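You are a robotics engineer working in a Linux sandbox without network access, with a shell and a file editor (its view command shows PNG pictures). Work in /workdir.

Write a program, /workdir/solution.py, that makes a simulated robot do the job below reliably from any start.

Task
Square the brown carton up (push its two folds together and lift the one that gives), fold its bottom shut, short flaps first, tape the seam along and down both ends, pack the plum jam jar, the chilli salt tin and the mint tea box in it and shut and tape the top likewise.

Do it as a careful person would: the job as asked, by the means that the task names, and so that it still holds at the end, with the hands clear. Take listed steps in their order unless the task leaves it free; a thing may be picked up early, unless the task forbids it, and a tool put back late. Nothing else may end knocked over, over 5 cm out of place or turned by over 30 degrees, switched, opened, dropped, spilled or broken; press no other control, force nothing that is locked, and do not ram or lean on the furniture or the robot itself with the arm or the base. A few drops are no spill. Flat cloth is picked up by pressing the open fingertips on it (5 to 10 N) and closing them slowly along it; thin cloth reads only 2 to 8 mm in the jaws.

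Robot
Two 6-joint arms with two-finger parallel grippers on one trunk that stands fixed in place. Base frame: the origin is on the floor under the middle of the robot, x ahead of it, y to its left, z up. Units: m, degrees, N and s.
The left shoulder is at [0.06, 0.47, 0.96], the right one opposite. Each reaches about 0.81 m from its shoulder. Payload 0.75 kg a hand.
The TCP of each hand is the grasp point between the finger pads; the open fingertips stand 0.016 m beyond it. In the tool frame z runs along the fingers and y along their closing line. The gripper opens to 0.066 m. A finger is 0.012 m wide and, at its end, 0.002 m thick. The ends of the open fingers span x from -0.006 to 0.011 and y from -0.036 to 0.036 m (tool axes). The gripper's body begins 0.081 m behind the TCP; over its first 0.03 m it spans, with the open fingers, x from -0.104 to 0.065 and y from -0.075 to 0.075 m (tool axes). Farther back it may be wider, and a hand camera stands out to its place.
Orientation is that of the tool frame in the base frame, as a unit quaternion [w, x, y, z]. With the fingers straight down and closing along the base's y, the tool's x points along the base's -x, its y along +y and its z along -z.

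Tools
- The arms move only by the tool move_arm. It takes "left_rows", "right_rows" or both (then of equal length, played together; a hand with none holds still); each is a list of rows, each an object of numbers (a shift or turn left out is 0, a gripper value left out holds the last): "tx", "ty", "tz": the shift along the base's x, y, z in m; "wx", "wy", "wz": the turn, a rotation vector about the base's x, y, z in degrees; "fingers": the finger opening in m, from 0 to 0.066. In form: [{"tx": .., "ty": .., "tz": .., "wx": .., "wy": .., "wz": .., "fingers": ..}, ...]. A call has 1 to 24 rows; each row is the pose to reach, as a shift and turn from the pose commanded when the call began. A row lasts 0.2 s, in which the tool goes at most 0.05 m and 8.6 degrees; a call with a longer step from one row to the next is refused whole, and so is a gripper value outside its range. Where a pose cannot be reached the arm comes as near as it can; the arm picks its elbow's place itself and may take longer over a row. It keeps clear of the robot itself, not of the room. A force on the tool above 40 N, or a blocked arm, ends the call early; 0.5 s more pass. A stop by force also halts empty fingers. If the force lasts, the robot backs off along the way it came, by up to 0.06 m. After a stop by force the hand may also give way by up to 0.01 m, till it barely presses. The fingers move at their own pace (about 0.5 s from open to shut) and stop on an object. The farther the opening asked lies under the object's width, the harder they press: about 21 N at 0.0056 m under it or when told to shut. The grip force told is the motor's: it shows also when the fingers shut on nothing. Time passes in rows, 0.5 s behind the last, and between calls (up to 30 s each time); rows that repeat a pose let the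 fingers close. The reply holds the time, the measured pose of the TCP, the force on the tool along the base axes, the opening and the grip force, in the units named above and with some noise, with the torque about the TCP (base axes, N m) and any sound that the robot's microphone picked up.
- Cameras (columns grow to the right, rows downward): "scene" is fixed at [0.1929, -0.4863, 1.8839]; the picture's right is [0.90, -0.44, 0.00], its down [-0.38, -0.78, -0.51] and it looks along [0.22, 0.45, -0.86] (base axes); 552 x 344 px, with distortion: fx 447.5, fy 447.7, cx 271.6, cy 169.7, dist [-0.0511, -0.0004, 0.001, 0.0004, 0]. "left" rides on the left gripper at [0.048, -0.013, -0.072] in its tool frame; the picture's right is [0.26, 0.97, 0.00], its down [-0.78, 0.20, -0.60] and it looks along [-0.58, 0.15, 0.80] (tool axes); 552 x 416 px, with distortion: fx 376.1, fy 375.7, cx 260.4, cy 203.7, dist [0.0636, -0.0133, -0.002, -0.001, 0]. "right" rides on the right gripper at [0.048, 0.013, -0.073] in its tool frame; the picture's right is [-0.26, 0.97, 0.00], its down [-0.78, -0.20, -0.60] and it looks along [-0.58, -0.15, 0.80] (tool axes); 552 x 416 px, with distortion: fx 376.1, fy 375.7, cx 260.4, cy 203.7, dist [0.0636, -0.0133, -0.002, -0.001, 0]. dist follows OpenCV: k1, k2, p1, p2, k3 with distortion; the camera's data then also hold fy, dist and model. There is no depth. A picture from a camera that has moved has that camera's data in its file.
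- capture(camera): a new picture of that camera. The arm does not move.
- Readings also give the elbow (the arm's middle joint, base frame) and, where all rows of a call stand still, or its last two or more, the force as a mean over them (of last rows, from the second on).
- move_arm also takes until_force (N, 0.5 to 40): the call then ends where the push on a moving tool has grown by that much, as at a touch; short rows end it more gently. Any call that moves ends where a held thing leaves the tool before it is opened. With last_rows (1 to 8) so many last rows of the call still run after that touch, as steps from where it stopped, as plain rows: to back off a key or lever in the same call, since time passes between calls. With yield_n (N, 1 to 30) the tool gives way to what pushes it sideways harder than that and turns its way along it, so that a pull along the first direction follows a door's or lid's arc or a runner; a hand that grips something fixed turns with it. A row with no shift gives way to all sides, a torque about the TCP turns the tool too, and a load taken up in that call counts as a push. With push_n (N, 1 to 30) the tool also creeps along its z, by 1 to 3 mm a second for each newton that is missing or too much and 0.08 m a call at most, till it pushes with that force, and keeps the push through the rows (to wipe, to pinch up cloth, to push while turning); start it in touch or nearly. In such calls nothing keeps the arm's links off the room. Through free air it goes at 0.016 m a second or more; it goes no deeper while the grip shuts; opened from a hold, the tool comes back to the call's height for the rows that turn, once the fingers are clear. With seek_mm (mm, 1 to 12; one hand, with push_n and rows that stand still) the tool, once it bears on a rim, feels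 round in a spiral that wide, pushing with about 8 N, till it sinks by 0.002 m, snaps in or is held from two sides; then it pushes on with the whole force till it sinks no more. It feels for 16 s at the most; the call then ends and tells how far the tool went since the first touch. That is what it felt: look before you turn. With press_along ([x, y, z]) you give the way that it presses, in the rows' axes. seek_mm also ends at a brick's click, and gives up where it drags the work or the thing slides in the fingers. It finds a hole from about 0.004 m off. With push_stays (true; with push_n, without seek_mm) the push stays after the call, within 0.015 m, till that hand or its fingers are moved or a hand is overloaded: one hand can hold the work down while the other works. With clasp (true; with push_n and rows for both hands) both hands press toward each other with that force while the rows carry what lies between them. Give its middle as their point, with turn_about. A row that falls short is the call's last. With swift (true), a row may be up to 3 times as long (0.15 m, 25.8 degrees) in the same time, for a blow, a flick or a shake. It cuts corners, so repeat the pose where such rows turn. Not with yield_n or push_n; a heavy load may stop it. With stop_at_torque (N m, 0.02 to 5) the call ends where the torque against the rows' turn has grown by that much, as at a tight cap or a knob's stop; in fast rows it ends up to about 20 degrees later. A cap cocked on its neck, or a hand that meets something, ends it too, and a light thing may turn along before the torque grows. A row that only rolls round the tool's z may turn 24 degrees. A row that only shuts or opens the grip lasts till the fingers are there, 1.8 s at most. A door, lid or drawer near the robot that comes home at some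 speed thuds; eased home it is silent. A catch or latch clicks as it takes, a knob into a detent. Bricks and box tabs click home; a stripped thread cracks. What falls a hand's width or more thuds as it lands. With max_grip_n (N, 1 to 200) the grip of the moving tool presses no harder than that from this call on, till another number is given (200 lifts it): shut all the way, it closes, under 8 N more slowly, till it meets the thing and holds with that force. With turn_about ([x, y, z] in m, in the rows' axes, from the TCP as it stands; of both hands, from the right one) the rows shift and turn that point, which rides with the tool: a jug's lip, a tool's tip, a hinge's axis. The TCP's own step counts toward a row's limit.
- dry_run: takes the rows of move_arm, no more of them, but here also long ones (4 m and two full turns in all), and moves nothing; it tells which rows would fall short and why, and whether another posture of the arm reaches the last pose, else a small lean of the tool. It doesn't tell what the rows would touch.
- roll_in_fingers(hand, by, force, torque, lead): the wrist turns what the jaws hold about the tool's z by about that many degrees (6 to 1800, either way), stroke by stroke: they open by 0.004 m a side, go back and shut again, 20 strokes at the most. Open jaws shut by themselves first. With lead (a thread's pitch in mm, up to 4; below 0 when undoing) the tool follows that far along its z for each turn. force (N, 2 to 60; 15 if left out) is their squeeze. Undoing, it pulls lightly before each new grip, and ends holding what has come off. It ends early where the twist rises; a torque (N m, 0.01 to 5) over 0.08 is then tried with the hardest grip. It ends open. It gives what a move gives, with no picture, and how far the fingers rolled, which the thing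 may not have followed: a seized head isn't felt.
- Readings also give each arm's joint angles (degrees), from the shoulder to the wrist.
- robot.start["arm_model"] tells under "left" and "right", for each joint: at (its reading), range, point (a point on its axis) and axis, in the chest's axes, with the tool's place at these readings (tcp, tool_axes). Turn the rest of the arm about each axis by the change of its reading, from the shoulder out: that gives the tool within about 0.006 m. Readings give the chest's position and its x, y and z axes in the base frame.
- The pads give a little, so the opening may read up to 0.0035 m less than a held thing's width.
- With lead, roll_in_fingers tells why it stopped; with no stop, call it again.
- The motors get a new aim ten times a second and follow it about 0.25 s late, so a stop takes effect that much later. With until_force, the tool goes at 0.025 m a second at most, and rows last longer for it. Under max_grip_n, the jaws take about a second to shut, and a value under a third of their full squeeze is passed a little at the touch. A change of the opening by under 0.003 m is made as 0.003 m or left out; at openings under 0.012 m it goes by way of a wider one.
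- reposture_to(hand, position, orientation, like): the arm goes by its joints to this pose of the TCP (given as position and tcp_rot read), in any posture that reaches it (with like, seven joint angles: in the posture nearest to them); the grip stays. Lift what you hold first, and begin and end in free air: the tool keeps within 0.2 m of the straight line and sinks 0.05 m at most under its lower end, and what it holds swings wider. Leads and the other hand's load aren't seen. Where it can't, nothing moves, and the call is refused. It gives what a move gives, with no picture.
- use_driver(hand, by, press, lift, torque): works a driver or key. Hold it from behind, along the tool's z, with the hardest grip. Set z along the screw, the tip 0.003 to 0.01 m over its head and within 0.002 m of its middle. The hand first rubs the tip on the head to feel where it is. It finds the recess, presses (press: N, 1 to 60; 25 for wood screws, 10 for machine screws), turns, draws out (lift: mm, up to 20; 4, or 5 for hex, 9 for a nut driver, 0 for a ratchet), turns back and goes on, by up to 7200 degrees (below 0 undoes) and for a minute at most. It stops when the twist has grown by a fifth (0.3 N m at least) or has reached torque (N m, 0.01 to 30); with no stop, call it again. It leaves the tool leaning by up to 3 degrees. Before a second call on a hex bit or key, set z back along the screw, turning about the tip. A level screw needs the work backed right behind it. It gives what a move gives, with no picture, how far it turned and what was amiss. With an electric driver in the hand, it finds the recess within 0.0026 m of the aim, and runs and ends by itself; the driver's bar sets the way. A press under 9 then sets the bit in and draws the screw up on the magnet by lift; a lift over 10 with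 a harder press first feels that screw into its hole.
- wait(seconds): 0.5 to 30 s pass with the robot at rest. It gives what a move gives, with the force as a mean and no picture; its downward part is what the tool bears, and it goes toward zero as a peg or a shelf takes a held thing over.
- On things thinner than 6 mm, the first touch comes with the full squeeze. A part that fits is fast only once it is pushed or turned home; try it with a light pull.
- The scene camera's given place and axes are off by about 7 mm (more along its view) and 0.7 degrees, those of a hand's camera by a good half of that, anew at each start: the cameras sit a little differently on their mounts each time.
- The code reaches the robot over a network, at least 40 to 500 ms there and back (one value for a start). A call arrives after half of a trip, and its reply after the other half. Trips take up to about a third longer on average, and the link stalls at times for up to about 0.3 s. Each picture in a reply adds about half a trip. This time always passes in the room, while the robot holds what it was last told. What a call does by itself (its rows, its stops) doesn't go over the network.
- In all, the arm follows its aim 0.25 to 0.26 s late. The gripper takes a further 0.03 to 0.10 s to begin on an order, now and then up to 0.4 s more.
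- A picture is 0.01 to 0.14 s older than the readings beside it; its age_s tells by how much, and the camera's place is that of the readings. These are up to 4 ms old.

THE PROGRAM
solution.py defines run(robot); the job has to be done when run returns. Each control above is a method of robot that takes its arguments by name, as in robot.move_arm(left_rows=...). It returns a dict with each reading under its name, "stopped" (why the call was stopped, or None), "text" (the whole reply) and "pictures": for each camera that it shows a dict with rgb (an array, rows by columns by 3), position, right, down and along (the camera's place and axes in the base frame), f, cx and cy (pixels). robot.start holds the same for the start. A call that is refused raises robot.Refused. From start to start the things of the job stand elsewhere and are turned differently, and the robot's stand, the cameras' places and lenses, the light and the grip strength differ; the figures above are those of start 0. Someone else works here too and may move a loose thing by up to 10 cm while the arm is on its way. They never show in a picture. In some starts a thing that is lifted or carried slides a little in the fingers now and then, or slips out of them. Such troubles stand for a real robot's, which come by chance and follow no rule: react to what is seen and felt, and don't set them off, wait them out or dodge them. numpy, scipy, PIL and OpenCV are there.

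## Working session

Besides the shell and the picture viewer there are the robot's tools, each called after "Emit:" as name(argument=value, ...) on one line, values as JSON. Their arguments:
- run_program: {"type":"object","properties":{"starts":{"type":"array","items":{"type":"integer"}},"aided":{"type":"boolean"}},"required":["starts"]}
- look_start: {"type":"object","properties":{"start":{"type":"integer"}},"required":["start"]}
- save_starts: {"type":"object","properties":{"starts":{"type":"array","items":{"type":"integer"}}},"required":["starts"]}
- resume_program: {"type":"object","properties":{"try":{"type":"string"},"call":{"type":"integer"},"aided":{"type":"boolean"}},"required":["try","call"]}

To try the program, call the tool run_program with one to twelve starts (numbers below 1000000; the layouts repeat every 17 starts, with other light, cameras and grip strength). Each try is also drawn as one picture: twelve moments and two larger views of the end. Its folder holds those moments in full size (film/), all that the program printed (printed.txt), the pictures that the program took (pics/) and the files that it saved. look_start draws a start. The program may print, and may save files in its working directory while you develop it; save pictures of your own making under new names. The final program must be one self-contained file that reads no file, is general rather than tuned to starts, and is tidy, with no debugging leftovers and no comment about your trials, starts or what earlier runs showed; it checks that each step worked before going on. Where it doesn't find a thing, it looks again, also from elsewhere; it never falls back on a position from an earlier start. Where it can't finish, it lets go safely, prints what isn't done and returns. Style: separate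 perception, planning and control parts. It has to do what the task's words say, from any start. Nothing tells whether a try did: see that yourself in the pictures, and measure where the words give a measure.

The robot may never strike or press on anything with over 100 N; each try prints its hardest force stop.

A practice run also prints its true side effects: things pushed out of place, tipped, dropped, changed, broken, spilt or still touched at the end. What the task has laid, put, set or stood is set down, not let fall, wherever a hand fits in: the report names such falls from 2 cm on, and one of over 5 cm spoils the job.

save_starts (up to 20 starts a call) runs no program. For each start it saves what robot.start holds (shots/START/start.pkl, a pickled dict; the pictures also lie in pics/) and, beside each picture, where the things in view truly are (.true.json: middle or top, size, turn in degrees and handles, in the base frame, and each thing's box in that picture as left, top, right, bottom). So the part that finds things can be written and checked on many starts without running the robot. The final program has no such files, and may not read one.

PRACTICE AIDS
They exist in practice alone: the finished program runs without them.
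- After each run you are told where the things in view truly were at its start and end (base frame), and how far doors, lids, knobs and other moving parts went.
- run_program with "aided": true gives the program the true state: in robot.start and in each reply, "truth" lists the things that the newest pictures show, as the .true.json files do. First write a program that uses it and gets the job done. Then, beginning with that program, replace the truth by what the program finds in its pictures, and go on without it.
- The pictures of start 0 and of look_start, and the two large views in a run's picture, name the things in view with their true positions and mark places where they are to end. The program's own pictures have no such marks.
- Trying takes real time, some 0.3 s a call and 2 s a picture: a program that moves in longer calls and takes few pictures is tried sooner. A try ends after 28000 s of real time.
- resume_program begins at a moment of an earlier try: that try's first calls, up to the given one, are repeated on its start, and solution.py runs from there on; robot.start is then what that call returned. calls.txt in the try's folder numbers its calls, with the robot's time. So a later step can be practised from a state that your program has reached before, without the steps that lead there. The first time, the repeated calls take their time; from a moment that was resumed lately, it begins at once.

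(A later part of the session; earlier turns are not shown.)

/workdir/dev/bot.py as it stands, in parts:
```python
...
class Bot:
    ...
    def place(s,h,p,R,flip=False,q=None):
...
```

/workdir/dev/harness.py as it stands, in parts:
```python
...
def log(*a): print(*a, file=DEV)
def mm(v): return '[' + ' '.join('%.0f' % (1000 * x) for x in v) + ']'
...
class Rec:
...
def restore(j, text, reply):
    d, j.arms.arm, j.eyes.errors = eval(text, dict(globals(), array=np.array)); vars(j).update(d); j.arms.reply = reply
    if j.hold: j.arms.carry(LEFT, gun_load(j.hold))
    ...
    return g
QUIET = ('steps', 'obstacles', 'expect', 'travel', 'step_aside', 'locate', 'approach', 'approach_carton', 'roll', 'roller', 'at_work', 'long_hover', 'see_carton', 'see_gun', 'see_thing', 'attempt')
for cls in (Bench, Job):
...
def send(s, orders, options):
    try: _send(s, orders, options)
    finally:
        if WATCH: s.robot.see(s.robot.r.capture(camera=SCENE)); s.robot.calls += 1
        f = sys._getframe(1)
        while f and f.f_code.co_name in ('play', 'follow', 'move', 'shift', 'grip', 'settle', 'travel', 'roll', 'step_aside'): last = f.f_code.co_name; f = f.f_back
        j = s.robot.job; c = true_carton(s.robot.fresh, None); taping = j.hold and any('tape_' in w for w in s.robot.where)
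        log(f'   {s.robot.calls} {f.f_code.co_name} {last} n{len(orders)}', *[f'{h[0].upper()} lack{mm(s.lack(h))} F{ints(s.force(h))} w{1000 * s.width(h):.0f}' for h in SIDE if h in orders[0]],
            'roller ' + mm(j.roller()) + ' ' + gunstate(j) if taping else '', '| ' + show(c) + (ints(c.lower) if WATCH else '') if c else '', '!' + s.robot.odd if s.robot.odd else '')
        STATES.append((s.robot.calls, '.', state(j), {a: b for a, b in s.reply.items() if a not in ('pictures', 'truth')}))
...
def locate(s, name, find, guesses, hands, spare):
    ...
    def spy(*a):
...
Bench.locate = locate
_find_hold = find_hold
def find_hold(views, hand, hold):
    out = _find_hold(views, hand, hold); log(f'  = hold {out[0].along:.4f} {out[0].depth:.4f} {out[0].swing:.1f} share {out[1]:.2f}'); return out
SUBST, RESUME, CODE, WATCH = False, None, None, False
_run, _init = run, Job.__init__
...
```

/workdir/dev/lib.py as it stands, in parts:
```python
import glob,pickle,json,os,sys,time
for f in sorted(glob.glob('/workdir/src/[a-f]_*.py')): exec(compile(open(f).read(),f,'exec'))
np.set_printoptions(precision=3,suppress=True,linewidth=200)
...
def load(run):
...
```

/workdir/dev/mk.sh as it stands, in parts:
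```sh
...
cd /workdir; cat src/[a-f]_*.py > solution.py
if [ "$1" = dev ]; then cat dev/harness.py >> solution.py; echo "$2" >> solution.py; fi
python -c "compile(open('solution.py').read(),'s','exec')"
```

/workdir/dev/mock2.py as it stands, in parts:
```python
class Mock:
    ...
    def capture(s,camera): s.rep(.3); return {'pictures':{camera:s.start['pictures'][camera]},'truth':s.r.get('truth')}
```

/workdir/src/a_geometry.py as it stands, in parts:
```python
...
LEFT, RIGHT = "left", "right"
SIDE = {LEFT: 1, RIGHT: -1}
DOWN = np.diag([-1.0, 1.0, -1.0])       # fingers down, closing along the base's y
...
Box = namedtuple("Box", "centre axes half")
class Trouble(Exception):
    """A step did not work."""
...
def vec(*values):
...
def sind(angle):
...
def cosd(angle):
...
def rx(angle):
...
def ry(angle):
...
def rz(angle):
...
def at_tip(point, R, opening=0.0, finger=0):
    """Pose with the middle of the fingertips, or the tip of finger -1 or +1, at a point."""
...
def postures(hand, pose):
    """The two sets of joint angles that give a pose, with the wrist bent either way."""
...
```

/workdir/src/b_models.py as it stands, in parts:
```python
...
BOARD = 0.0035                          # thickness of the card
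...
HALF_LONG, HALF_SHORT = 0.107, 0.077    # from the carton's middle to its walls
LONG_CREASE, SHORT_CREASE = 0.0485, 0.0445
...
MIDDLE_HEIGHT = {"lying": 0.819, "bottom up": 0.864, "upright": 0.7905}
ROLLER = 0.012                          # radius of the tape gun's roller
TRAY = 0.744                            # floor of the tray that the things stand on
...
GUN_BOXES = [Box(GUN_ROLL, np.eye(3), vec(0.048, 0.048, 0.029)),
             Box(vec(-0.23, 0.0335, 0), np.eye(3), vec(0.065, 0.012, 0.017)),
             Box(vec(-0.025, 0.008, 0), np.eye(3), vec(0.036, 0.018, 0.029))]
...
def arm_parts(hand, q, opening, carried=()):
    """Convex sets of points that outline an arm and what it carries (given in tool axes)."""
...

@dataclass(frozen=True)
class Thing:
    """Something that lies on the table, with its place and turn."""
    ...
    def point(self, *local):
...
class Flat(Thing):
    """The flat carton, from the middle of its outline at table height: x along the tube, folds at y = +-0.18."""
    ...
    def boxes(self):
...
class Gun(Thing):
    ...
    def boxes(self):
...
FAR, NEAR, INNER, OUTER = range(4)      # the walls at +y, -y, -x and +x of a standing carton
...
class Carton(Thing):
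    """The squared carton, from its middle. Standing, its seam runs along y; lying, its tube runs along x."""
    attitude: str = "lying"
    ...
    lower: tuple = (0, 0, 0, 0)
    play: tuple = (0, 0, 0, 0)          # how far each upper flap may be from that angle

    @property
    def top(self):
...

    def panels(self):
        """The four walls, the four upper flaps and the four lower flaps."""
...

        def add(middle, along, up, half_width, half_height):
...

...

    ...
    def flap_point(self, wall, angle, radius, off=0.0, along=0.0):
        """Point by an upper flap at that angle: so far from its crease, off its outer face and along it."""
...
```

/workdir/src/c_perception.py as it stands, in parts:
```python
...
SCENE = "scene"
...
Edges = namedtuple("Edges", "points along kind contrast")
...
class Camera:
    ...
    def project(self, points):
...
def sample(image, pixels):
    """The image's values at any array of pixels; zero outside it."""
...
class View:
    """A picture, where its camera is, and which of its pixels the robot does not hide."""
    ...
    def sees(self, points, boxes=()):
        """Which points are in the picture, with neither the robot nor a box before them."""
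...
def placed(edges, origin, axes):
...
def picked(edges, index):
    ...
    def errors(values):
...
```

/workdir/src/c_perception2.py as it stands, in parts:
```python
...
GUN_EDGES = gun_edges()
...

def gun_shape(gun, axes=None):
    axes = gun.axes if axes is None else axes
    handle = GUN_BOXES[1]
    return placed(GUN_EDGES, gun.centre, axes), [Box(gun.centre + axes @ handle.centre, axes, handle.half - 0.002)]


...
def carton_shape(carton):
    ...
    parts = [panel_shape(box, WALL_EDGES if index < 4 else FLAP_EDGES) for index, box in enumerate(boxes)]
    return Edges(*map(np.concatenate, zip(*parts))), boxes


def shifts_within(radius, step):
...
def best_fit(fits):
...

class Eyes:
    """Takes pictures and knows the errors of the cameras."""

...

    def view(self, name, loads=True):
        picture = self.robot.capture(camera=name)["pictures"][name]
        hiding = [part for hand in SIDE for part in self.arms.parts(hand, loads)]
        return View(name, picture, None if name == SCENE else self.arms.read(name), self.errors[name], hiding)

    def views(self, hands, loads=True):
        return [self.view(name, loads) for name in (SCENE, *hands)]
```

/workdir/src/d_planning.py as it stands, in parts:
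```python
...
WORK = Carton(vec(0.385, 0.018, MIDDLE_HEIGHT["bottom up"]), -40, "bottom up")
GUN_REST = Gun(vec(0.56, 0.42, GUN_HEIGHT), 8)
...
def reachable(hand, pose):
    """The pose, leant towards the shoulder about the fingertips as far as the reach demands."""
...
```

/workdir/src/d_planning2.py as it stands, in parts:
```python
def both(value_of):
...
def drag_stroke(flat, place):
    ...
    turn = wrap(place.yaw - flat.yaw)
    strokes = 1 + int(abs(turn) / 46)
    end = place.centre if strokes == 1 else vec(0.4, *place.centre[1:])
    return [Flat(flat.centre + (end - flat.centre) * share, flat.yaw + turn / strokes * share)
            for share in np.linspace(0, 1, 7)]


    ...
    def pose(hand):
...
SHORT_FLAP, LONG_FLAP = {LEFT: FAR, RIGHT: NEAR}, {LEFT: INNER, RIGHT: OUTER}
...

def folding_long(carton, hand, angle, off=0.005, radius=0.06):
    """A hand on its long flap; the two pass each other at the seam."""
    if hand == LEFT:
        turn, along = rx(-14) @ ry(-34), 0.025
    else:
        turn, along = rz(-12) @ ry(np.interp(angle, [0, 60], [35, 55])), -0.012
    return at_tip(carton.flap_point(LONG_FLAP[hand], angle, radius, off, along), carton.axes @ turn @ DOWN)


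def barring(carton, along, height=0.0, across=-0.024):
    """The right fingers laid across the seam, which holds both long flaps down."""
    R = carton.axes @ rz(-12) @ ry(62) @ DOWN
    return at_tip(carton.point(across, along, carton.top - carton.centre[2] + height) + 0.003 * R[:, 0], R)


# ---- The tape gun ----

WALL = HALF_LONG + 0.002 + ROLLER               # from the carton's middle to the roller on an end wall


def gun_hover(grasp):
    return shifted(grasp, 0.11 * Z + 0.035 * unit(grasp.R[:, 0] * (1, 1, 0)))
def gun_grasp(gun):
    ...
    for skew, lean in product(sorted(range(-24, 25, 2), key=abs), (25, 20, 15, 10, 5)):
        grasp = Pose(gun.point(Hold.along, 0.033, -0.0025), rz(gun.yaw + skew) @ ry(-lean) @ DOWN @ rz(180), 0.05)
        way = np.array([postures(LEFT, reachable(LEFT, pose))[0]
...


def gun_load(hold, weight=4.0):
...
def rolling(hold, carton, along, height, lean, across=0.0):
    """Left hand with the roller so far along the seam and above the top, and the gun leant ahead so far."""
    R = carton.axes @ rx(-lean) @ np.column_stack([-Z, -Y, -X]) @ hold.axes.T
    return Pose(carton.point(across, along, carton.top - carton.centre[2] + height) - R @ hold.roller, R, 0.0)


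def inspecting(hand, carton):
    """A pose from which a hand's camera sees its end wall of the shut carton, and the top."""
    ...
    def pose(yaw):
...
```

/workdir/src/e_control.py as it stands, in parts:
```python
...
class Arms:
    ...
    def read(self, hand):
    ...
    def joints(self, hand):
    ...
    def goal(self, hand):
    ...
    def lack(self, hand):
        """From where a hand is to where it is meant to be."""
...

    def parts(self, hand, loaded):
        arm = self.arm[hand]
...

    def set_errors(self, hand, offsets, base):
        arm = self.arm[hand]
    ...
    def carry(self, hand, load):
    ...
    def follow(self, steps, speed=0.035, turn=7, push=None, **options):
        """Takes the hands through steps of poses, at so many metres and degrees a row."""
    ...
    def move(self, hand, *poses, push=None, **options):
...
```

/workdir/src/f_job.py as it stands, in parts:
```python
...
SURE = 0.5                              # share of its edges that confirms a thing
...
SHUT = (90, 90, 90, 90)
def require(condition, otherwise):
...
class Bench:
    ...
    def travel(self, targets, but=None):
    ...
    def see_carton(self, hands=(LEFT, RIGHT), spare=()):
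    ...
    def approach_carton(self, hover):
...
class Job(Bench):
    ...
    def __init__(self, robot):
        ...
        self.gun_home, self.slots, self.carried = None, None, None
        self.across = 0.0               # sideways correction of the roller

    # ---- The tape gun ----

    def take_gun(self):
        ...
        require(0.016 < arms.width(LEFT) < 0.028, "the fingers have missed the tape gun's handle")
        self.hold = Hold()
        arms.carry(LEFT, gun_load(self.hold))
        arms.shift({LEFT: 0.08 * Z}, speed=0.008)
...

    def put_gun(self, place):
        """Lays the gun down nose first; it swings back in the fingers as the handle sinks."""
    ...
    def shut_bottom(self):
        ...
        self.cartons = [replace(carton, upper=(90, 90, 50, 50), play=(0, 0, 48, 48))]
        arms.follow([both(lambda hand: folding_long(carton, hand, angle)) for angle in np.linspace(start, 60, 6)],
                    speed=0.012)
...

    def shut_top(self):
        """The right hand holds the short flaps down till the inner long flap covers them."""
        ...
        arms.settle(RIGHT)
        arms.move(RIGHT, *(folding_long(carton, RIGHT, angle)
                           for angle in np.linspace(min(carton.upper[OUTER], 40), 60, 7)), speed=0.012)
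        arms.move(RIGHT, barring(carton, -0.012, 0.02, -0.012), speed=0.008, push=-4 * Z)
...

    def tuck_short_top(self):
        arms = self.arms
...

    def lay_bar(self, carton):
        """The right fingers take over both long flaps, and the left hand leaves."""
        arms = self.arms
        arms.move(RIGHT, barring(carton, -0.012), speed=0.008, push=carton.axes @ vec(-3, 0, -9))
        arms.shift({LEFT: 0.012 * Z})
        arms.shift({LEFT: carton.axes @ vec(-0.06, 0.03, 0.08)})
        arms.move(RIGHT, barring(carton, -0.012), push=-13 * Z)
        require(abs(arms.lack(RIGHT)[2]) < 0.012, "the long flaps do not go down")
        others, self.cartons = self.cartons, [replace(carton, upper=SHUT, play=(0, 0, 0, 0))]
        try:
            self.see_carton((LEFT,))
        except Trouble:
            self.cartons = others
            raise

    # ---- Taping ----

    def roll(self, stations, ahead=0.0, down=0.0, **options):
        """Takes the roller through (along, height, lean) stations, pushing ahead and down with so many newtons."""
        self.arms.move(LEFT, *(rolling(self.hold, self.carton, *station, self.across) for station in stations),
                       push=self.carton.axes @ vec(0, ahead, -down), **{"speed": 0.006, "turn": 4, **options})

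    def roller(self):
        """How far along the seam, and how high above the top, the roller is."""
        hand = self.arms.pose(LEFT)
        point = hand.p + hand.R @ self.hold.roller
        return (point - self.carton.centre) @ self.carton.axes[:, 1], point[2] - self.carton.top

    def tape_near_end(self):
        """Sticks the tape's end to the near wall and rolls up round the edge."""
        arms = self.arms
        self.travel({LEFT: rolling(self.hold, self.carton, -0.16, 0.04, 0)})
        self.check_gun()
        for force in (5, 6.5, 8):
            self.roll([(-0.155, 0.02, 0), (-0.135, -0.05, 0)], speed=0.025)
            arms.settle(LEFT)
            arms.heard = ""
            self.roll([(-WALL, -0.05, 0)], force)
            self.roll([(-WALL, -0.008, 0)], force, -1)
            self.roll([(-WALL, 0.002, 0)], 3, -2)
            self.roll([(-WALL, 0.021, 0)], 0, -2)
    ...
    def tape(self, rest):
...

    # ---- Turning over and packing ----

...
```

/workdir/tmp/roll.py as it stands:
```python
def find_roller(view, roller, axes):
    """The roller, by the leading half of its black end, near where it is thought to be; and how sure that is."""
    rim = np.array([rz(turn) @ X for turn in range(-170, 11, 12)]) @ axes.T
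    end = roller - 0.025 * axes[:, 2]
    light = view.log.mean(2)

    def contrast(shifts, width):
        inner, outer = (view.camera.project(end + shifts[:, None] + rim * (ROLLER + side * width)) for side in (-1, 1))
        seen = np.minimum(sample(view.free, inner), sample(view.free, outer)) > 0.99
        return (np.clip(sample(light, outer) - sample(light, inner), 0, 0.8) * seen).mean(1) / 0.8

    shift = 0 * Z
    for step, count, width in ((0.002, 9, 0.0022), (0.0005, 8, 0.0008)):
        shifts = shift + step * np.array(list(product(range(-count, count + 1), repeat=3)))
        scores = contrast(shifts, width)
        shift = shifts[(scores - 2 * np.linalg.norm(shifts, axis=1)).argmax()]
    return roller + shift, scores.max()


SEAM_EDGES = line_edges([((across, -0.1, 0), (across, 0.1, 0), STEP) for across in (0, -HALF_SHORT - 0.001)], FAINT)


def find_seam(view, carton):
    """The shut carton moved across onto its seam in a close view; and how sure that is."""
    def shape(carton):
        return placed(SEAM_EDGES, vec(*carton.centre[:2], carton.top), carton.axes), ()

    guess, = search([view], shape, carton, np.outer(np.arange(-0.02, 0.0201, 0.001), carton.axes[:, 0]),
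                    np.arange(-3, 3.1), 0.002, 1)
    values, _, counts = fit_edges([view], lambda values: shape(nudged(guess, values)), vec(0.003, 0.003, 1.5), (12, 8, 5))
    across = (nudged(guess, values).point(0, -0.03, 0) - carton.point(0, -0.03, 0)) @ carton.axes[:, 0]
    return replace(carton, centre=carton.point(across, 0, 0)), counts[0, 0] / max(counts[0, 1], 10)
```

```bash
cd /workdir; cp -r src tmp/src_068; python - <<'E'
import re
def sub(path, a, b, count=1):
    s=open(path).read(); assert a in s, (path, a[:60]); open(path,'w').write(s.replace(a,b,count))
def cut(path, a, b, new):
    s=open(path).read(); i=s.index(a); j=s.index(b,i); open(path,'w').write(s[:i]+new+s[j:])
B,C,D,F='src/b_models.py','src/c_perception2.py','src/d_planning2.py','src/f_job.py'
cut(B,'@dataclass(frozen=True)\nclass Hold:','@dataclass(frozen=True)\nclass Standing',"""# How the gun hangs in the left hand once it has swung down in the fingers: its roller and its axes, in tool axes.
Hold = namedtuple("Hold", "roller axes")
HANGING_AXES = (ry(-51) @ DOWN @ rz(180)).T
HANGING = Hold(HANGING_AXES @ vec(0.203, -0.0325, 0.005), HANGING_AXES)


""")
sub(B,"""    play: tuple = (0, 0, 0, 0)          # how far each upper flap may be from that angle
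""","""    play: tuple = (0, 0, 0, 0)          # how far each upper flap may be from that angle
    taped: bool = False                 # whether tape may hide the upper seam
""")
sub(B,"""    def panels(self):""","""    def on_top(self, across, along, height=0.0):
        return self.point(across, along, LONG_CREASE + 0.002 + height)

    def panels(self):""")
sub(B,"ROLLER = 0.012                          # radius of the tape gun's roller","ROLLER = 0.0115                         # radius of the tape gun's roller")
sub(C,"""    return Edges(*map(np.concatenate, zip(*parts))), boxes
""","""    edges = Edges(*map(np.concatenate, zip(*parts)))
    if carton.taped:
        local = (edges.points - carton.centre) @ carton.axes
        edges = picked(edges, (np.abs(local[:, 0]) > 0.028) | (local[:, 2] < 0))
    return edges, boxes
""")
cut(C,'def find_hold(','class Eyes','''def find_roller(view, roller, axes):
    """The roller, by the leading half of its black end, level with where it is thought to be; and how sure that is."""
    rim = np.array([rz(turn) @ X for turn in range(-170, 11, 12)]) @ axes.T
    light = view.log.mean(2)
    for radius, step, width in ((0.022, 0.002, 0.0022), (0.004, 0.0005, 0.001)):
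        places = roller + shifts_within(radius, step)
        inner, outer = (view.camera.project(places[:, None] - 0.026 * axes[:, 2] + rim * (0.011 + side * width))
                        for side in (-1, 1))
        seen = np.minimum(sample(view.free, inner), sample(view.free, outer)) > 0.99
        scores = (np.clip((sample(light, outer) - sample(light, inner)) / 0.7, 0, 1) * seen).mean(1)
        roller = places[scores.argmax()]
    return roller, scores.max()


def find_seam(view, carton):
    """The shut carton, moved across onto its dark seam and its inner edge in a close view; and how sure that is."""
    def lines(turn, across, width):
        line = np.outer(np.arange(-0.09, 0.09, 0.004), rz(turn) @ Y) + vec(across, -0.02, 0)
        points = carton.on_top(0, 0) + (line + np.add.outer(shifts, (-width, 0, width))[..., None, None] * X) @ carton.axes.T
        pixels = view.camera.project(points)
        return np.moveaxis(sample(view.log, pixels), 1, 0), sample(view.free, pixels).min(1) > 0.99

    shifts, fits = np.arange(-0.02, 0.02, 0.0003), []
    for turn in np.arange(-3, 3.1, 0.5):
        (before, on, after), _ = lines(turn, 0, 0.0012)
        seam = np.clip((np.minimum(before, after) - on).mean(-1) / 0.3, 0, 1).sum(1)
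        (before, _, after), seen = lines(turn, -HALF_SHORT - 0.0015, 0.002)
        edge = (np.clip(np.linalg.norm(after - before, axis=-1) / 0.25, 0, 1) * seen).sum(1)
        scores = seam + 0.5 * edge
        fits.append((replace(carton, centre=carton.point(shifts[scores.argmax()], 0, 0)), scores.max() / 12))
    return best_fit(fits)


def find_bare(views, carton):
    """Which spots of the tape's path have the colour of the card on either side of it, in all views."""
    wall, depths = HALF_LONG + BOARD / 2, (0.018, 0.03, 0.042)
    parts = {"near end": [(-wall, -depth) for depth in depths], "far end": [(wall, -depth) for depth in depths],
             "near half": [(-along, 0) for along in np.arange(0.01, 0.1, 0.02)],
             "far half": [(along, 0) for along in np.arange(0.01, 0.1, 0.02)]}
    body = Box(carton.centre, carton.axes, vec(HALF_SHORT, HALF_LONG, LONG_CREASE))

    def unlike(view, spot):
        points = np.array([carton.on_top(side * across, *spot) for side in (-1, 1) for across in (0.008, 0.014, 0.036, 0.042)])
        colours = sample(view.log, view.camera.project(points)).reshape(2, 2, 2, 3).mean(2)
        change = colours[:, 0] - colours[:, 1]
        return (np.linalg.norm(np.diff(change), axis=1) + 0.2 * np.abs(change.mean(1))).min() * view.sees(points, [body]).all()

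    return {part: sum(max(unlike(view, spot) for view in views) < 0.045 for spot in spots) for part, spots in parts.items()}


''')
sub(C,"""def gun_shape(gun, axes=None):
    axes = gun.axes if axes is None else axes
    handle = GUN_BOXES[1]
    return placed(GUN_EDGES, gun.centre, axes), [Box(gun.centre + axes @ handle.centre, axes, handle.half - 0.002)]""",
"""def gun_shape(gun):
    handle = gun.boxes()[1]
    return placed(GUN_EDGES, gun.centre, gun.axes), [handle._replace(half=handle.half - 0.002)]""")
cut(C,"    def view(self, name, loads=True):","        return View(",'''    def view(self, name):
        picture = self.robot.capture(camera=name)["pictures"][name]
        hiding = [part for hand in SIDE for part in self.arms.parts(hand)]
''')
sub(C,"""    def views(self, hands, loads=True):
        return [self.view(name, loads) for name in (SCENE, *hands)]""","""    def close_up(self):
        \"\"\"What the right camera sees of the gun and the carton, with only its own hand left out.\"\"\"
        picture = self.robot.capture(camera=RIGHT)["pictures"][RIGHT]
        return View(RIGHT, picture, self.arms.read(RIGHT), self.errors[RIGHT], self.arms.parts(RIGHT))

    def views(self, hands):
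        return [self.view(name) for name in (SCENE, *hands)]""")
cut('src/e_control.py',"    def parts(self, hand, loaded):","    def set_errors",'''    def parts(self, hand):
        arm = self.arm[hand]
        return [part + arm.base for part in arm_parts(hand, self.joints(hand), self.width(hand), arm.load.parts)]

''')
cut(D,"def folding_long(","# ---- The tape gun",'''def folding_long(carton, hand, angle, off=0.005, radius=0.06):
    """A hand on its long flap. The two push in line at first, then part so as to pass each other at the seam."""
    if hand == LEFT:
        turn, along = rx(-14) @ ry(-34), np.interp(angle, [60, 85], [0.006, 0.028])
    else:
        turn, along = rz(-12) @ ry(np.interp(angle, [0, 60], [35, 55])), np.interp(angle, [60, 66], [0.006, -0.012])
    return at_tip(carton.flap_point(LONG_FLAP[hand], angle, radius, off, along), carton.axes @ turn @ DOWN)


def flap_push(carton, hand, angle):
    """Force that holds a long flap at that angle."""
    return carton.axes @ vec(SIDE[hand] * cosd(angle), 0, -sind(angle)) * 0.105 * angle


def barring(carton, along=-0.012, height=0.0, across=-0.023):
    """The right fingers laid across the seam, which holds both long flaps down."""
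    R = carton.axes @ rz(-12) @ ry(62) @ DOWN
    return at_tip(carton.on_top(across, along, height) + 0.003 * R[:, 0], R)


''')
sub(D,"gun.point(Hold.along, 0.033, -0.0025)","gun.point(-0.199, 0.033, -0.0025)")
sub(D,"carton.point(across, along, carton.top - carton.centre[2] + height) - R @ hold.roller","carton.on_top(across, along, height) - R @ hold.roller")
sub(F,"""        self.across = 0.0               # sideways correction of the roller
""","""        self.bare = None                # how many spots in each part of the tape's path lack tape
""")
cut(F,"        self.hold = Hold()\n","    def put_gun",'''        self.set_hold(HANGING)
        arms.shift({LEFT: 0.08 * Z}, speed=0.008)
        arms.shift({LEFT: 0.12 * Z}, speed=0.02)
        require(arms.width(LEFT) > 0.016, "the tape gun has left the hand")

    def set_hold(self, hold):
        self.hold = hold
        self.arms.carry(LEFT, gun_load(hold))

''')
cut(F,"        arms.follow([both(lambda hand: folding_long(carton, hand, angle)) for angle in np.linspace(start, 60, 6)],","    def shut_top",'''        for angle in np.linspace(start, 60, 5)[1:]:
            arms.follow([both(lambda hand: folding_long(carton, hand, angle))], speed=0.012,
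                        push=both(lambda hand: flap_push(carton, hand, angle)))
        arms.follow([{LEFT: folding_long(carton, LEFT, left, radius=0.055), RIGHT: folding_long(carton, RIGHT, right)}
                     for left, right in ((75, 64), (90, 68))],
                    speed=0.008, push={LEFT: -10 * Z, RIGHT: flap_push(carton, RIGHT, 68)})
        self.lay_bar(carton)

''')
cut(F,"        arms.move(RIGHT, *(folding_long(carton, RIGHT, angle)\n","    def tuck_short_top",'''        for angle in np.linspace(min(carton.upper[OUTER], 40), 68, 5)[1:]:
            arms.move(RIGHT, folding_long(carton, RIGHT, angle), speed=0.012, push=flap_push(carton, RIGHT, angle))
        self.lay_bar(carton)

''')
cut(F,"    def lay_bar(","    # ---- Turning over and packing",'''    def lay_bar(self, carton):
        """The right fingers take over both long flaps, and the left hand leaves."""
        arms = self.arms
        arms.move(RIGHT, barring(carton, height=0.018), speed=0.008, push=carton.axes @ vec(-4, 0, -6))
        arms.move(RIGHT, barring(carton), speed=0.008, push=-10 * Z)
        arms.shift({LEFT: 0.012 * Z})
        arms.shift({LEFT: carton.axes @ vec(-0.06, 0.03, 0.08)})
        self.press_bar(carton)

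    def press_bar(self, carton):
        self.arms.move(RIGHT, barring(carton), speed=0.008, push=-13 * Z)
        require(abs(self.arms.lack(RIGHT)[2]) < 0.012, "the long flaps do not go down")
        self.cartons = [replace(carton, upper=SHUT, play=(0, 0, 0, 0))]
        self.see_carton((LEFT,))

    # ---- Taping ----

    def roll(self, stations, ahead=0.0, down=0.0, across=0.0, speed=0.006, turn=4):
        """Takes the roller through (along, height, lean) stations, pushing ahead and down with so many newtons."""
        self.arms.move(LEFT, *(rolling(self.hold, self.carton, *station, across) for station in stations),
                       push=self.carton.axes @ vec(0, ahead, -down), speed=speed, turn=turn)
        require(self.arms.width(LEFT) > 0.016, "the tape gun has left the hand")

    def roller(self, hand=None):
        """Where the roller is over the top: across the seam, along it and above it."""
        hand = hand or self.arms.pose(LEFT)
        return (hand.p + hand.R @ self.hold.roller - self.carton.on_top(0, 0)) @ self.carton.axes

    def correct_roller(self, error):
        """Takes the roller to be farther across, along and up by that much than was thought."""
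        shift = self.arms.goal(LEFT).R.T @ self.carton.axes @ error
        self.set_hold(self.hold._replace(roller=self.hold.roller + shift))

    def see_roller(self):
        """Finds the seam, and the roller as it presses on the top, with the right camera. Tells whether it did."""
        view, (across, along, _) = self.eyes.close_up(), self.roller()
        roller, share = find_roller(view, self.carton.on_top(across, along, ROLLER), self.arms.pose(LEFT).R @ self.hold.axes)
        carton, sure = find_seam(view, self.carton)
        if min(share, sure) < SURE:
            return False
        self.cartons = [carton]
        self.correct_roller(((roller - carton.centre) @ carton.axes[:, 0] - self.roller(self.arms.goal(LEFT))[0]) * X)
        return True

    def aim_roller(self):
        """Sets the roller down lightly beside the seam, to feel and see how the gun hangs."""
        self.travel({LEFT: rolling(self.hold, self.carton, -0.075, 0.05, 0, -0.045)})
        self.roll([(-0.068, 0.024, 0)], across=-0.045, speed=0.012)
        for along in (-0.062, -0.056, -0.048):
            self.roll([(along, ROLLER, 0)], 0, 5, -0.045)
            self.correct_roller((self.roller()[2] - ROLLER) * -Z)
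            if along > -0.06 and self.see_roller():
                return
        raise Trouble("the roller is not to be seen by the seam")

    def lay(self, part, start, stations, ahead, down):
        """Rolls through stations till the tape is heard to unwind: harder if need be, and a little to each side."""
        self.arms.heard = ""
        for harder, across in ((1, 0), (1.25, 0), (1.25, 0.007), (1.25, -0.007)):
            self.roll([start], 0, min(down, 3), across, 0.012)
            self.roll(stations[:1], ahead * harder, down * harder, across)
            self.roll(stations[1:], ahead * harder, down * harder, across, 0.007)
            if self.arms.heard.count("rip") >= min(2, (self.bare[part] + 1) // 2):
                self.correct_roller(-across * X)
                return

    def tape_near_end(self):
        """Sticks the tape's end to the near wall and rolls up round the edge."""
        self.roll([(-0.07, 0.03, 0)], across=-0.045, speed=0.012)
        self.roll([(-0.145, 0.03, 0), (-0.14, -0.04, 0)], speed=0.025)
        self.lay("near end", (-0.134, -0.052, 0), [(-WALL, -0.052, 0), (-WALL, -0.01, 0)], 5.3, -0.5)
        self.roll([(-WALL, 0.002, 0)], 2, -2)
        self.roll([(-0.117, 0.019, 0)], 0, -1)
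        for ahead in (0, 1.5, 3):
            self.roll([(-0.098, 0.018, 0)], ahead)
            if self.roller()[1] > -0.104:
                break
        self.roll([(-0.094, ROLLER, 0)], 0, 8)
        require(self.roller()[1] > -0.106 and self.roller()[2] > 0.004, "the roller has not come onto the top")

    def tape_seam(self):
        """The right fingers make way for the roller, and come back behind it."""
        arms = self.arms
        arms.shift({RIGHT: 0.008 * Z})
        arms.move(RIGHT, barring(self.carton, -0.025, 0.04, 0.047), speed=0.02)
        self.see_roller()
        arms.move(RIGHT, barring(self.carton, -0.04, 0.045, 0.07))
        self.cartons = [replace(self.carton, taped=True)]
        self.lay("near half", (-0.092, ROLLER, 0), [(-0.092, ROLLER, 0), (0, ROLLER, 10)], 0, 8)
        self.lay("far half", (0, ROLLER, 10), [(0, ROLLER, 10), (0.075, ROLLER, 22), (0.09, ROLLER, 28)], 0, 8)
        arms.move(RIGHT, barring(self.carton, -0.025, 0.02, -0.018), speed=0.025)
        arms.move(RIGHT, barring(self.carton, -0.025, 0, -0.018), speed=0.008, push=-13 * Z)

    def tape_far_end(self):
        """Rolls round the far edge and down the wall, then tips the blade onto the tape."""
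        self.roll([(0.102, ROLLER, 35)], 0, 7.5)
        self.roll([(0.112, ROLLER, 42)], 0, 4)
        self.roll([(0.122, 0.006, 50), (0.126, -0.006, 56)], 0, 1)
        self.lay("far end", (0.126, -0.017, 60), [(WALL, -0.017, 60), (WALL, -0.058, 60)], -6.5, 0)
        self.arms.heard = ""
        for lean in (48, 41, 35, 29, 23):
            self.roll([(WALL, -0.054, lean)], -3.5, 1, turn=3)
            if "snap" in self.arms.heard:
                break
        self.roll([(0.15, -0.05, 35)], speed=0.008)
        self.roll([(0.165, 0.04, 30)], speed=0.015)

    def check_tape(self):
        self.travel(both(lambda hand: inspecting(hand, self.carton)))
        self.see_carton()
        self.bare = find_bare(self.eyes.views(SIDE), self.carton)
        lacking = [part for part, spots in self.bare.items() if spots]
        require(not lacking, "tape is lacking at the " + " and the ".join(lacking))

    def close(self, shut, gun_place):
        """Shuts the upper flaps, unless tape holds them already, and tapes them."""
        carton = self.carton
        if min(carton.upper) > 80:
            self.cartons = [carton, replace(carton, upper=(90, 90, 55, 55), play=(0, 0, 40, 40), taped=False)]
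        self.see_carton(spare=(LEFT, RIGHT))
        if self.carton.taped:
            self.approach_carton(lambda carton: {RIGHT: barring(carton, height=0.04)})
            self.press_bar(self.carton)
        else:
            self.bare = {"near end": 3, "near half": 5, "far half": 5, "far end": 3}
            shut()
        self.take_gun()
        self.aim_roller()
        self.tape_near_end()
        self.tape_seam()
        self.tape_far_end()
        self.arms.shift({RIGHT: 0.008 * Z})
        self.arms.shift({RIGHT: 0.06 * Z})
        self.put_gun(gun_place or self.gun_home)
        self.check_tape()

    def close_bottom(self):
        self.close(self.shut_bottom, GUN_REST)

    def close_top(self):
        self.close(self.shut_top, None)

''')
sub('src/d_planning2.py',"""    strokes = 1 + int(abs(turn) / 46)
    end = place.centre if strokes == 1 else vec(0.4, *place.centre[1:])
    return [Flat(flat.centre + (end - flat.centre) * share, flat.yaw + turn / strokes * share)
            for share in np.linspace(0, 1, 7)]""","""    end = place.centre - np.interp(abs(turn), [46, 60], [0, 0.07]) * X
    return [Flat(flat.centre + (end - flat.centre) * share, flat.yaw + np.clip(turn, -46, 46) * share)
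            for share in np.linspace(0, 1, 7)]""")
H='dev/harness.py'
cut(H,"_find_hold = find_hold","SUBST, RESUME",'''def spy(name, text):
    f = globals()[name]
    def g(*a):
        out = f(*a); log('  =', name, text(a, out)); return out
    globals()[name] = g
spy('find_roller', lambda a, o: f'{mm(o[0] - a[1])} {o[1]:.2f}')
spy('find_seam', lambda a, o: f'{1000 * (o[0].centre - a[1].centre) @ a[1].axes[:, 0]:.1f} {o[1]:.2f}')
spy('find_bare', lambda a, o: {k: int(v) for k, v in o.items()})
''')
sub(H,"eval(text, dict(globals(), array=np.array)); vars(j).update(d)","eval(text, dict(globals(), array=np.array, Hold=lambda **k: HANGING if 'swing' in k else Hold(**k))); vars(j).update(d)")
sub(H,"'roller', 'at_work'","'roller', 'correct_roller', 'set_hold', 'at_work'")
sub(H,"any('tape_' in w for w in s.robot.where)","any('tape_' in w or 'aim_' in w for w in s.robot.where)")
E
grep -n "loads\|find_hold\|check_gun\|Hold\b" src/*.py dev/m1*.py dev/mock2.py | grep -v pickle; cat dev/m1.py dev/m1_extra.py dev/mock2.py
```

```text
src/b_models.py:97:Hold = namedtuple("Hold", "roller axes")
src/b_models.py:99:HANGING = Hold(HANGING_AXES @ vec(0.203, -0.0325, 0.005), HANGING_AXES)
dev/m1.py:42:find_hold=lambda views,hand,hold:(hold,1)
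dev/m1.py:44:Eyes.view=lambda s,name,loads=True:None
exec(open('/workdir/dev/lib.py').read()); exec(open('/workdir/dev/mock2.py').read())
import inspect, traceback
def stack(): return [f.function for f in inspect.stack(0)]
class Mock3(Mock):
    def __init__(s,n): super().__init__(n); s.held={h:0 for h in SIDE}; s.worst={}; s.job=None; s.calls=0
    def move_arm(s,**k):
        st=stack(); name=next((f for f in st[1:] if hasattr(Job,f) and f not in('travel','roll','approach','approach_carton','step_aside','__init__')),'?')+('/t' if 'travel' in st else '')
        if 'max_grip_n' in k:
            if 'take_gun' in st: s.held[LEFT]=.021
            elif 'pack' in st: s.held[RIGHT]=.05
        n=len(k.get('left_rows') or k.get('right_rows')); assert n<=24
        o=dict(s.cmd)
        for i in range(n):
            for h in SIDE:
                if not k.get(h+'_rows'): continue
                r=k[h+'_rows'][i]
                c=Pose(o[h].p+vec(r['tx'],r['ty'],r['tz']),from_rotvec([r['wx'],r['wy'],r['wz']])@o[h].R,0); assert 0<=r['fingers']<=.066
                assert np.linalg.norm(c.p-s.cmd[h].p)<.05 and np.linalg.norm(to_rotvec(c.R@s.cmd[h].R.T))<8.6
                s.cmd[h]=c; q=nearest_posture(h,c,s.q[h])
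                if r['fingers']>s.held[h]: s.held[h]=0
                s.w[h]=max(r['fingers'],s.held[h])
                if np.abs(q-s.q[h]).max()>20: print('  jump',name,h,s.q[h].round(),q.round())
                s.q[h]=q
            s.check(name)
        s.calls+=1
        r=s.rep(.2*n+.6); r['text']='heard: rip snap'; return r
    def check(s,name):
        j=s.job; P={h:np.concatenate(arm_parts(h,s.q[h]-sag(h,s.q[h]),s.w[h],j.arms.arm[h].load.parts)) for h in SIDE}
        d={'hands':cKDTree(P[LEFT]).query(P[RIGHT],distance_upper_bound=.05)[0].min()}
        for h in SIDE:
            d['deck'+h[0]]=box_distance(P[h],ROOM[1]).min(); d['back'+h[0]]=box_distance(P[h],LEAFLET).min(); d['joint'+h[0]]=joint_margin(s.q[h])/400
            if j.gun is not None:
                if not j.hold and 'gun' not in name: d['gun'+h[0]]=clearance([P[h]],j.gun.boxes())
                if j.things and 'pack' not in name: d['things'+h[0]]=clearance([P[h]],[b for t in j.things.values() for b in t.boxes()])
                if 'gun' in name or 'pack' in name or 'check' in name: d['carton'+h[0]]=clearance([P[h]],j.carton.boxes())
        for k,v in d.items():
            if v<s.worst.get((name,k),.012): s.worst[name,k]=v
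class MJob(Job):
    def survey(s):
        T=truths(s.n); s.travel(both(lambda h:PARKED)); s.cartons=[true_flat(T)]; s.gun=true_gun(T); ti=true_items(T); s.things={i:ti[i.name] for i in ITEMS}
    def locate(s,name,find,guesses,hands,spare): return guesses[0]
find_hold=lambda views,hand,hold:(hold,1)
_fs=find_standing; find_standing=lambda views,thing,radius:(thing,1)
Eyes.view=lambda s,name,loads=True:None
if os.path.exists('/workdir/dev/m1_extra.py'): exec(open('/workdir/dev/m1_extra.py').read())
for n in map(int,sys.argv[1:]):
    r=Mock3(n); j=MJob(r); j.n=n; r.job=j; t=time.time(); times=[]
    try:
        for name,step in j.steps(): step(); times.append(round(r.r['t']))
    except Exception as e:
        print(n,'FAIL',name,repr(e),[f'{f.name}:{f.lineno}' for f in traceback.extract_tb(e.__traceback__)][1:])
    print(n,'t',times,'calls',r.calls,'cpu %.0f'%(time.time()-t),{f'{a}:{b}':round(v*1000) for (a,b),v in r.worst.items()})
_read=Arms.read
Arms.read=lambda s,h: s.arm[h].goal-s.arm[h].offsets if hasattr(s,'arm') else _read(s,h)
_fr=find_route
def find_route(hand,body,end,boxes,other):
    r=_fr(hand,body,end,boxes,other)
    if r is None:
        for nm,q in(('start',body.q),('end',end)):
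            P=[body_points(hand,body._replace(q=q))]
            print('   ',hand,nm,q.round(),forward(hand,q).p,'other',round(other.query(P[0])[0].min()*1000),[(i,round(clearance(P,[b])*1000)) for i,b in enumerate(boxes) if clearance(P,[b])<.025])
    return r
if os.environ.get('W'):
    w=eval(os.environ['W']); WORK=replace(WORK,centre=vec(w[0],w[1],WORK.centre[2]),yaw=w[2])
class Mock:
    class Refused(Exception): pass
    def __init__(s,n):
        s.start=start(n); s.start['truth']=list(truths(n).values()); s.r=dict(s.start)
        s.q={h:np.delete(s.r[h+'_joint angles'],2) for h in SIDE}; s.cmd={h:forward(h,s.q[h]+sag(h,s.q[h])) for h in SIDE}; s.w={h:OPEN for h in SIDE}
    def rep(s,dt):
        s.r=dict(s.r,t=s.r['t']+dt,stopped=None,text='t:')
        for h in SIDE:
            q=s.q[h]-sag(h,s.q[h]); s.r[h+'_joint angles']=list(np.insert(q,2,0)); s.r[h+'_gripper_width']=s.w[h]
        return s.r
    def move_arm(s,**k):
        for h in SIDE:
            o=s.cmd[h]
            for r in k.get(h+'_rows') or []:
                c=Pose(o.p+vec(r['tx'],r['ty'],r['tz']),from_rotvec([r['wx'],r['wy'],r['wz']])@o.R,0); assert 0<=r['fingers']<=.066
                assert np.linalg.norm(c.p-s.cmd[h].p)<.05 and np.linalg.norm(to_rotvec(c.R@s.cmd[h].R.T))<8.6
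                s.cmd[h]=c; q=nearest_posture(h,c,s.q[h]); s.w[h]=r['fingers']
                if np.abs(q-s.q[h]).max()>20: print('MOCK: jump',h,s.q[h].round(),q.round())
                s.q[h]=q
        n=len(k.get('left_rows') or k.get('right_rows')); assert n<=24
        return s.rep(.2*n+.6)
    def reposture_to(s,hand,position,orientation,like):
        w,x,y,z=orientation; s.cmd[hand]=Pose(vec(*position),Rotation.from_quat([x,y,z,w]).as_matrix(),0); s.q[hand]=nearest_posture(hand,s.cmd[hand],np.delete(like,2))
        return s.rep(2)
    def wait(s,seconds): return s.rep(seconds)
    def capture(s,camera): s.rep(.3); return {'pictures':{camera:s.start['pictures'][camera]},'truth':s.r.get('truth')}
```

```bash
cd /workdir; cat > dev/ed.py <<'E'
def sub(path, a, b, count=1):
    s=open(path).read(); assert a in s, (path, a[:60]); open(path,'w').write(s.replace(a,b,count))
def cut(path, a, b, new):
    s=open(path).read(); i=s.index(a); j=s.index(b,i); open(path,'w').write(s[:i]+new+s[j:])
A,B,C1,C,D1,D,E_,F=['/workdir/src/'+n+'.py' for n in 'a_geometry b_models c_perception c_perception2 d_planning d_planning2 e_control f_job'.split()]
H='/workdir/dev/harness.py'
E
python - <<'E'
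exec(open('/workdir/dev/ed.py').read())
cut(C,"    def view(self, name):","    def views(self",'''    def view(self, name, hiding=SIDE):
        picture = self.robot.capture(camera=name)["pictures"][name]
        parts = [part for hand in hiding for part in self.arms.parts(hand)]
        return View(name, picture, None if name == SCENE else self.arms.read(name), self.errors[name], parts)

''')
sub(F,"self.eyes.close_up()","self.eyes.view(RIGHT, [RIGHT])")
M='/workdir/dev/m1.py'
sub(M,"find_hold=lambda views,hand,hold:(hold,1)","find_roller=lambda v,r,a:(r,1); find_seam=lambda v,c:(c,1); find_bare=lambda v,c:{}")
sub(M,"lambda s,name,loads=True:None","lambda s,name,hiding=0:None")
sub(M,"'heard: rip snap'","'heard: rip rip snap'")
sub(M,"def locate(s,name,find,guesses,hands,spare): return guesses[0]","def locate(s,name,find,guesses,hands,spare): return guesses[0]")
E
python dev/m1.py 9 7 2>&1 | cut -c1-1500
```

```text
    left start [44. 31. 64. -1. 75.  4.] [0.449 0.099 0.966] other 50 []
    left end [56. 17. 87.  0. 58. 15.] [0.342 0.056 0.969] other 4 []
9 t [4, 62, 89, 221, 259, 292, 312, 333, 353, 500, 504] calls 261 cpu 17 {'feel_table:deckl': 5, 'square_up:deckl': 6, 'take_gun/t:cartonr': -2, 'take_gun:cartonr': -2, 'take_gun:backl': 7, 'lay:hands': 1, 'tape_near_end:hands': 3, 'tape_seam:hands': 7, 'turn_over:jointl': 7, 'turn_over:deckr': 5, 'pack:cartonr': -2, 'put_gun:backl': 7}
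    left start [44. 31. 64. -1. 75.  4.] [0.449 0.099 0.966] other 50 []
    left end [56. 17. 87.  0. 58. 15.] [0.342 0.056 0.969] other 4 []
7 t [5, 76, 103, 233, 272, 304, 325, 349, 374, 520, 524] calls 271 cpu 17 {'feel_table:deckl': 6, 'square_up:deckl': 6, 'take_gun/t:cartonr': -2, 'take_gun:cartonr': -2, 'lay:hands': 1, 'tape_near_end:hands': 3, 'tape_seam:hands': 7, 'turn_over:jointl': 7, 'turn_over:deckr': 5, 'pack:cartonr': -1}
```

```bash
cd /workdir; cat > tmp/a.py <<'E'
exec(open('/workdir/dev/lib.py').read())
h=HANGING; ld=gun_load(h); names='f1 f2 rail cam out brk wrist'.split()
for c in (replace(WORK,upper=SHUT),replace(WORK,centre=vec(.385,.018,.7905),upper=SHUT)):
 for bar,S in (((-.012,0,-.023),((-.121,-.05,0),(-.121,-.01,0),(-.117,.019,0),(-.098,.018,0),(-.094,.0115,0),(-.08,.0115,0))),((-.025,.04,.047),((-.094,.0115,0),)),((-.04,.045,.07),((-.094,.0115,0),(-.05,.0115,5),(0,.0115,10),(.05,.0115,18))),((-.025,0,-.018),((.09,.0115,28),(.12,-.017,60),(.12,-.058,60),(.12,-.054,29)))):
  qr=postures(RIGHT,reachable(RIGHT,barring(c,*bar)))[0]; PR=arm_parts(RIGHT,qr,0)
  for a,z,l in S:
    q=postures(LEFT,reachable(LEFT,rolling(h,c,a,z,l)))[0]; PL=arm_parts(LEFT,q,.022,ld.parts)
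    D=sorted((round(1000*cKDTree(b).query(p)[0].min()),nl,nr) for p,nl in zip(PL,names+['roll','handle','head','fore','upper']) for b,nr in zip(PR,names+['fore','upper']))
    print(bar,a,z,l,D[:3],q.round())
E
python tmp/a.py
```

```text
(-0.012, 0, -0.023) -0.121 -0.05 0 [(28, 'head', 'rail'), (30, 'roll', 'rail'), (60, 'head', 'f2')] [ 75.  33.  49. -23.  66.  38.]
(-0.012, 0, -0.023) -0.121 -0.01 0 [(11, 'head', 'rail'), (30, 'roll', 'rail'), (60, 'head', 'f2')] [ 75.  36.  35. -22.  76.  34.]
(-0.012, 0, -0.023) -0.117 0.019 0 [(6, 'head', 'rail'), (28, 'roll', 'rail'), (51, 'head', 'cam')] [ 74.  36.  31. -21.  78.  32.]
(-0.012, 0, -0.023) -0.098 0.018 0 [(6, 'head', 'rail'), (13, 'roll', 'rail'), (31, 'head', 'cam')] [ 73.  35.  31. -20.  80.  30.]
(-0.012, 0, -0.023) -0.094 0.0115 0 [(5, 'roll', 'rail'), (9, 'head', 'rail'), (30, 'head', 'cam')] [ 72.  33.  36. -20.  77.  31.]
(-0.012, 0, -0.023) -0.08 0.0115 0 [(5, 'head', 'rail'), (5, 'roll', 'rail'), (18, 'head', 'cam')] [ 71.  30.  41. -20.  75.  30.]
(-0.025, 0.04, 0.047) -0.094 0.0115 0 [(52, 'head', 'f2'), (61, 'head', 'f1'), (67, 'roll', 'cam')] [ 72.  33.  36. -20.  77.  31.]
(-0.04, 0.045, 0.07) -0.094 0.0115 0 [(56, 'head', 'f2'), (58, 'head', 'f1'), (73, 'roll', 'f2')] [ 72.  33.  36. -20.  77.  31.]
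(-0.04, 0.045, 0.07) -0.05 0.0115 5 [(37, 'head', 'f1'), (37, 'head', 'f2'), (43, 'roll', 'f2')] [ 64.  22.  55. -12.  66.  27.]
(-0.04, 0.045, 0.07) 0 0.0115 10 [(41, 'head', 'f1'), (42, 'head', 'f2'), (44, 'roll', 'f1')] [54. 15. 65. -2. 60. 18.]
(-0.04, 0.045, 0.07) 0.05 0.0115 18 [(58, 'roll', 'f1'), (58, 'roll', 'f2'), (79, 'head', 'f1')] [41. 12. 71. 16. 57.  4.]
(-0.025, 0, -0.018) 0.09 0.0115 28 [(25, 'roll', 'cam'), (53, 'roll', 'brk'), (54, 'roll', 'rail')] [ 28.  14.  72.  34.  61. -10.]
(-0.025, 0, -0.018) 0.12 -0.017 60 [(92, 'head', 'rail'), (97, 'roll', 'rail'), (111, 'head', 'f1')] [  7.  32.  72.  70.  76. -30.]
(-0.025, 0, -0.018) 0.12 -0.058 60 [(89, 'roll', 'rail'), (112, 'head', 'rail'), (120, 'head', 'f1')] [  7.  35.  76.  71.  74. -36.]
(-0.025, 0, -0.018) 0.12 -0.054 29 [(46, 'roll', 'rail'), (62, 'roll', 'f1'), (68, 'roll', 'cam')] [ 23.  16.  82.  42.  54. -23.]
(-0.012, 0, -0.023) -0.121 -0.05 0 [(28, 'head', 'rail'), (30, 'roll', 'rail'), (60, 'head', 'f2')] [ 75.  32.  64. -27.  53.  45.]
(-0.012, 0, -0.023) -0.121 -0.01 0 [(11, 'head', 'rail'), (30, 'roll', 'rail'), (60, 'head', 'f2')] [ 75.  32.  57. -24.  60.  41.]
(-0.012, 0, -0.023) -0.117 0.019 0 [(6, 'head', 'rail'), (27, 'roll', 'rail'), (49, 'head', 'cam')] [ 74.  32.  51. -23.  65.  38.]
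(-0.012, 0, -0.023) -0.098 0.018 0 [(6, 'head', 'rail'), (13, 'roll', 'rail'), (31, 'head', 'cam')] [ 73.  29.  56. -23.  62.  37.]
(-0.012, 0, -0.023) -0.094 0.0115 0 [(5, 'roll', 'rail'), (9, 'head', 'rail'), (30, 'head', 'cam')] [ 72.  28.  59. -23.  61.  38.]
(-0.012, 0, -0.023) -0.08 0.0115 0 [(5, 'head', 'rail'), (5, 'roll', 'rail'), (18, 'head', 'cam')] [ 71.  27.  62. -22.  59.  37.]
(-0.025, 0.04, 0.047) -0.094 0.0115 0 [(52, 'head', 'f2'), (61, 'head', 'f1'), (67, 'roll', 'cam')] [ 72.  28.  59. -23.  61.  38.]
(-0.04, 0.045, 0.07) -0.094 0.0115 0 [(56, 'head', 'f2'), (58, 'head', 'f1'), (73, 'roll', 'f2')] [ 72.  28.  59. -23.  61.  38.]
(-0.04, 0.045, 0.07) -0.05 0.0115 5 [(37, 'head', 'f1'), (37, 'head', 'f2'), (43, 'roll', 'f2')] [ 64.  20.  72. -15.  51.  31.]
(-0.04, 0.045, 0.07) 0 0.0115 10 [(41, 'head', 'f1'), (42, 'head', 'f2'), (44, 'roll', 'f1')] [54. 15. 80. -2. 45. 19.]
(-0.04, 0.045, 0.07) 0.05 0.0115 18 [(58, 'roll', 'f1'), (58, 'roll', 'f2'), (79, 'head', 'f1')] [41. 12. 85. 19. 44. -2.]
(-0.025, 0, -0.018) 0.09 0.0115 28 [(25, 'roll', 'cam'), (53, 'roll', 'brk'), (54, 'roll', 'rail')] [ 28.  15.  85.  40.  50. -20.]
(-0.025, 0, -0.018) 0.12 -0.017 60 [(92, 'head', 'rail'), (97, 'roll', 'rail'), (111, 'head', 'f1')] [  7.  38.  78.  73.  72. -41.]
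(-0.025, 0, -0.018) 0.12 -0.058 60 [(89, 'roll', 'rail'), (112, 'head', 'rail'), (120, 'head', 'f1')] [  7.  42.  79.  74.  71. -46.]
(-0.025, 0, -0.018) 0.12 -0.054 29 [(46, 'roll', 'rail'), (62, 'roll', 'f1'), (68, 'roll', 'cam')] [ 23.  20.  91.  50.  46. -35.]
```

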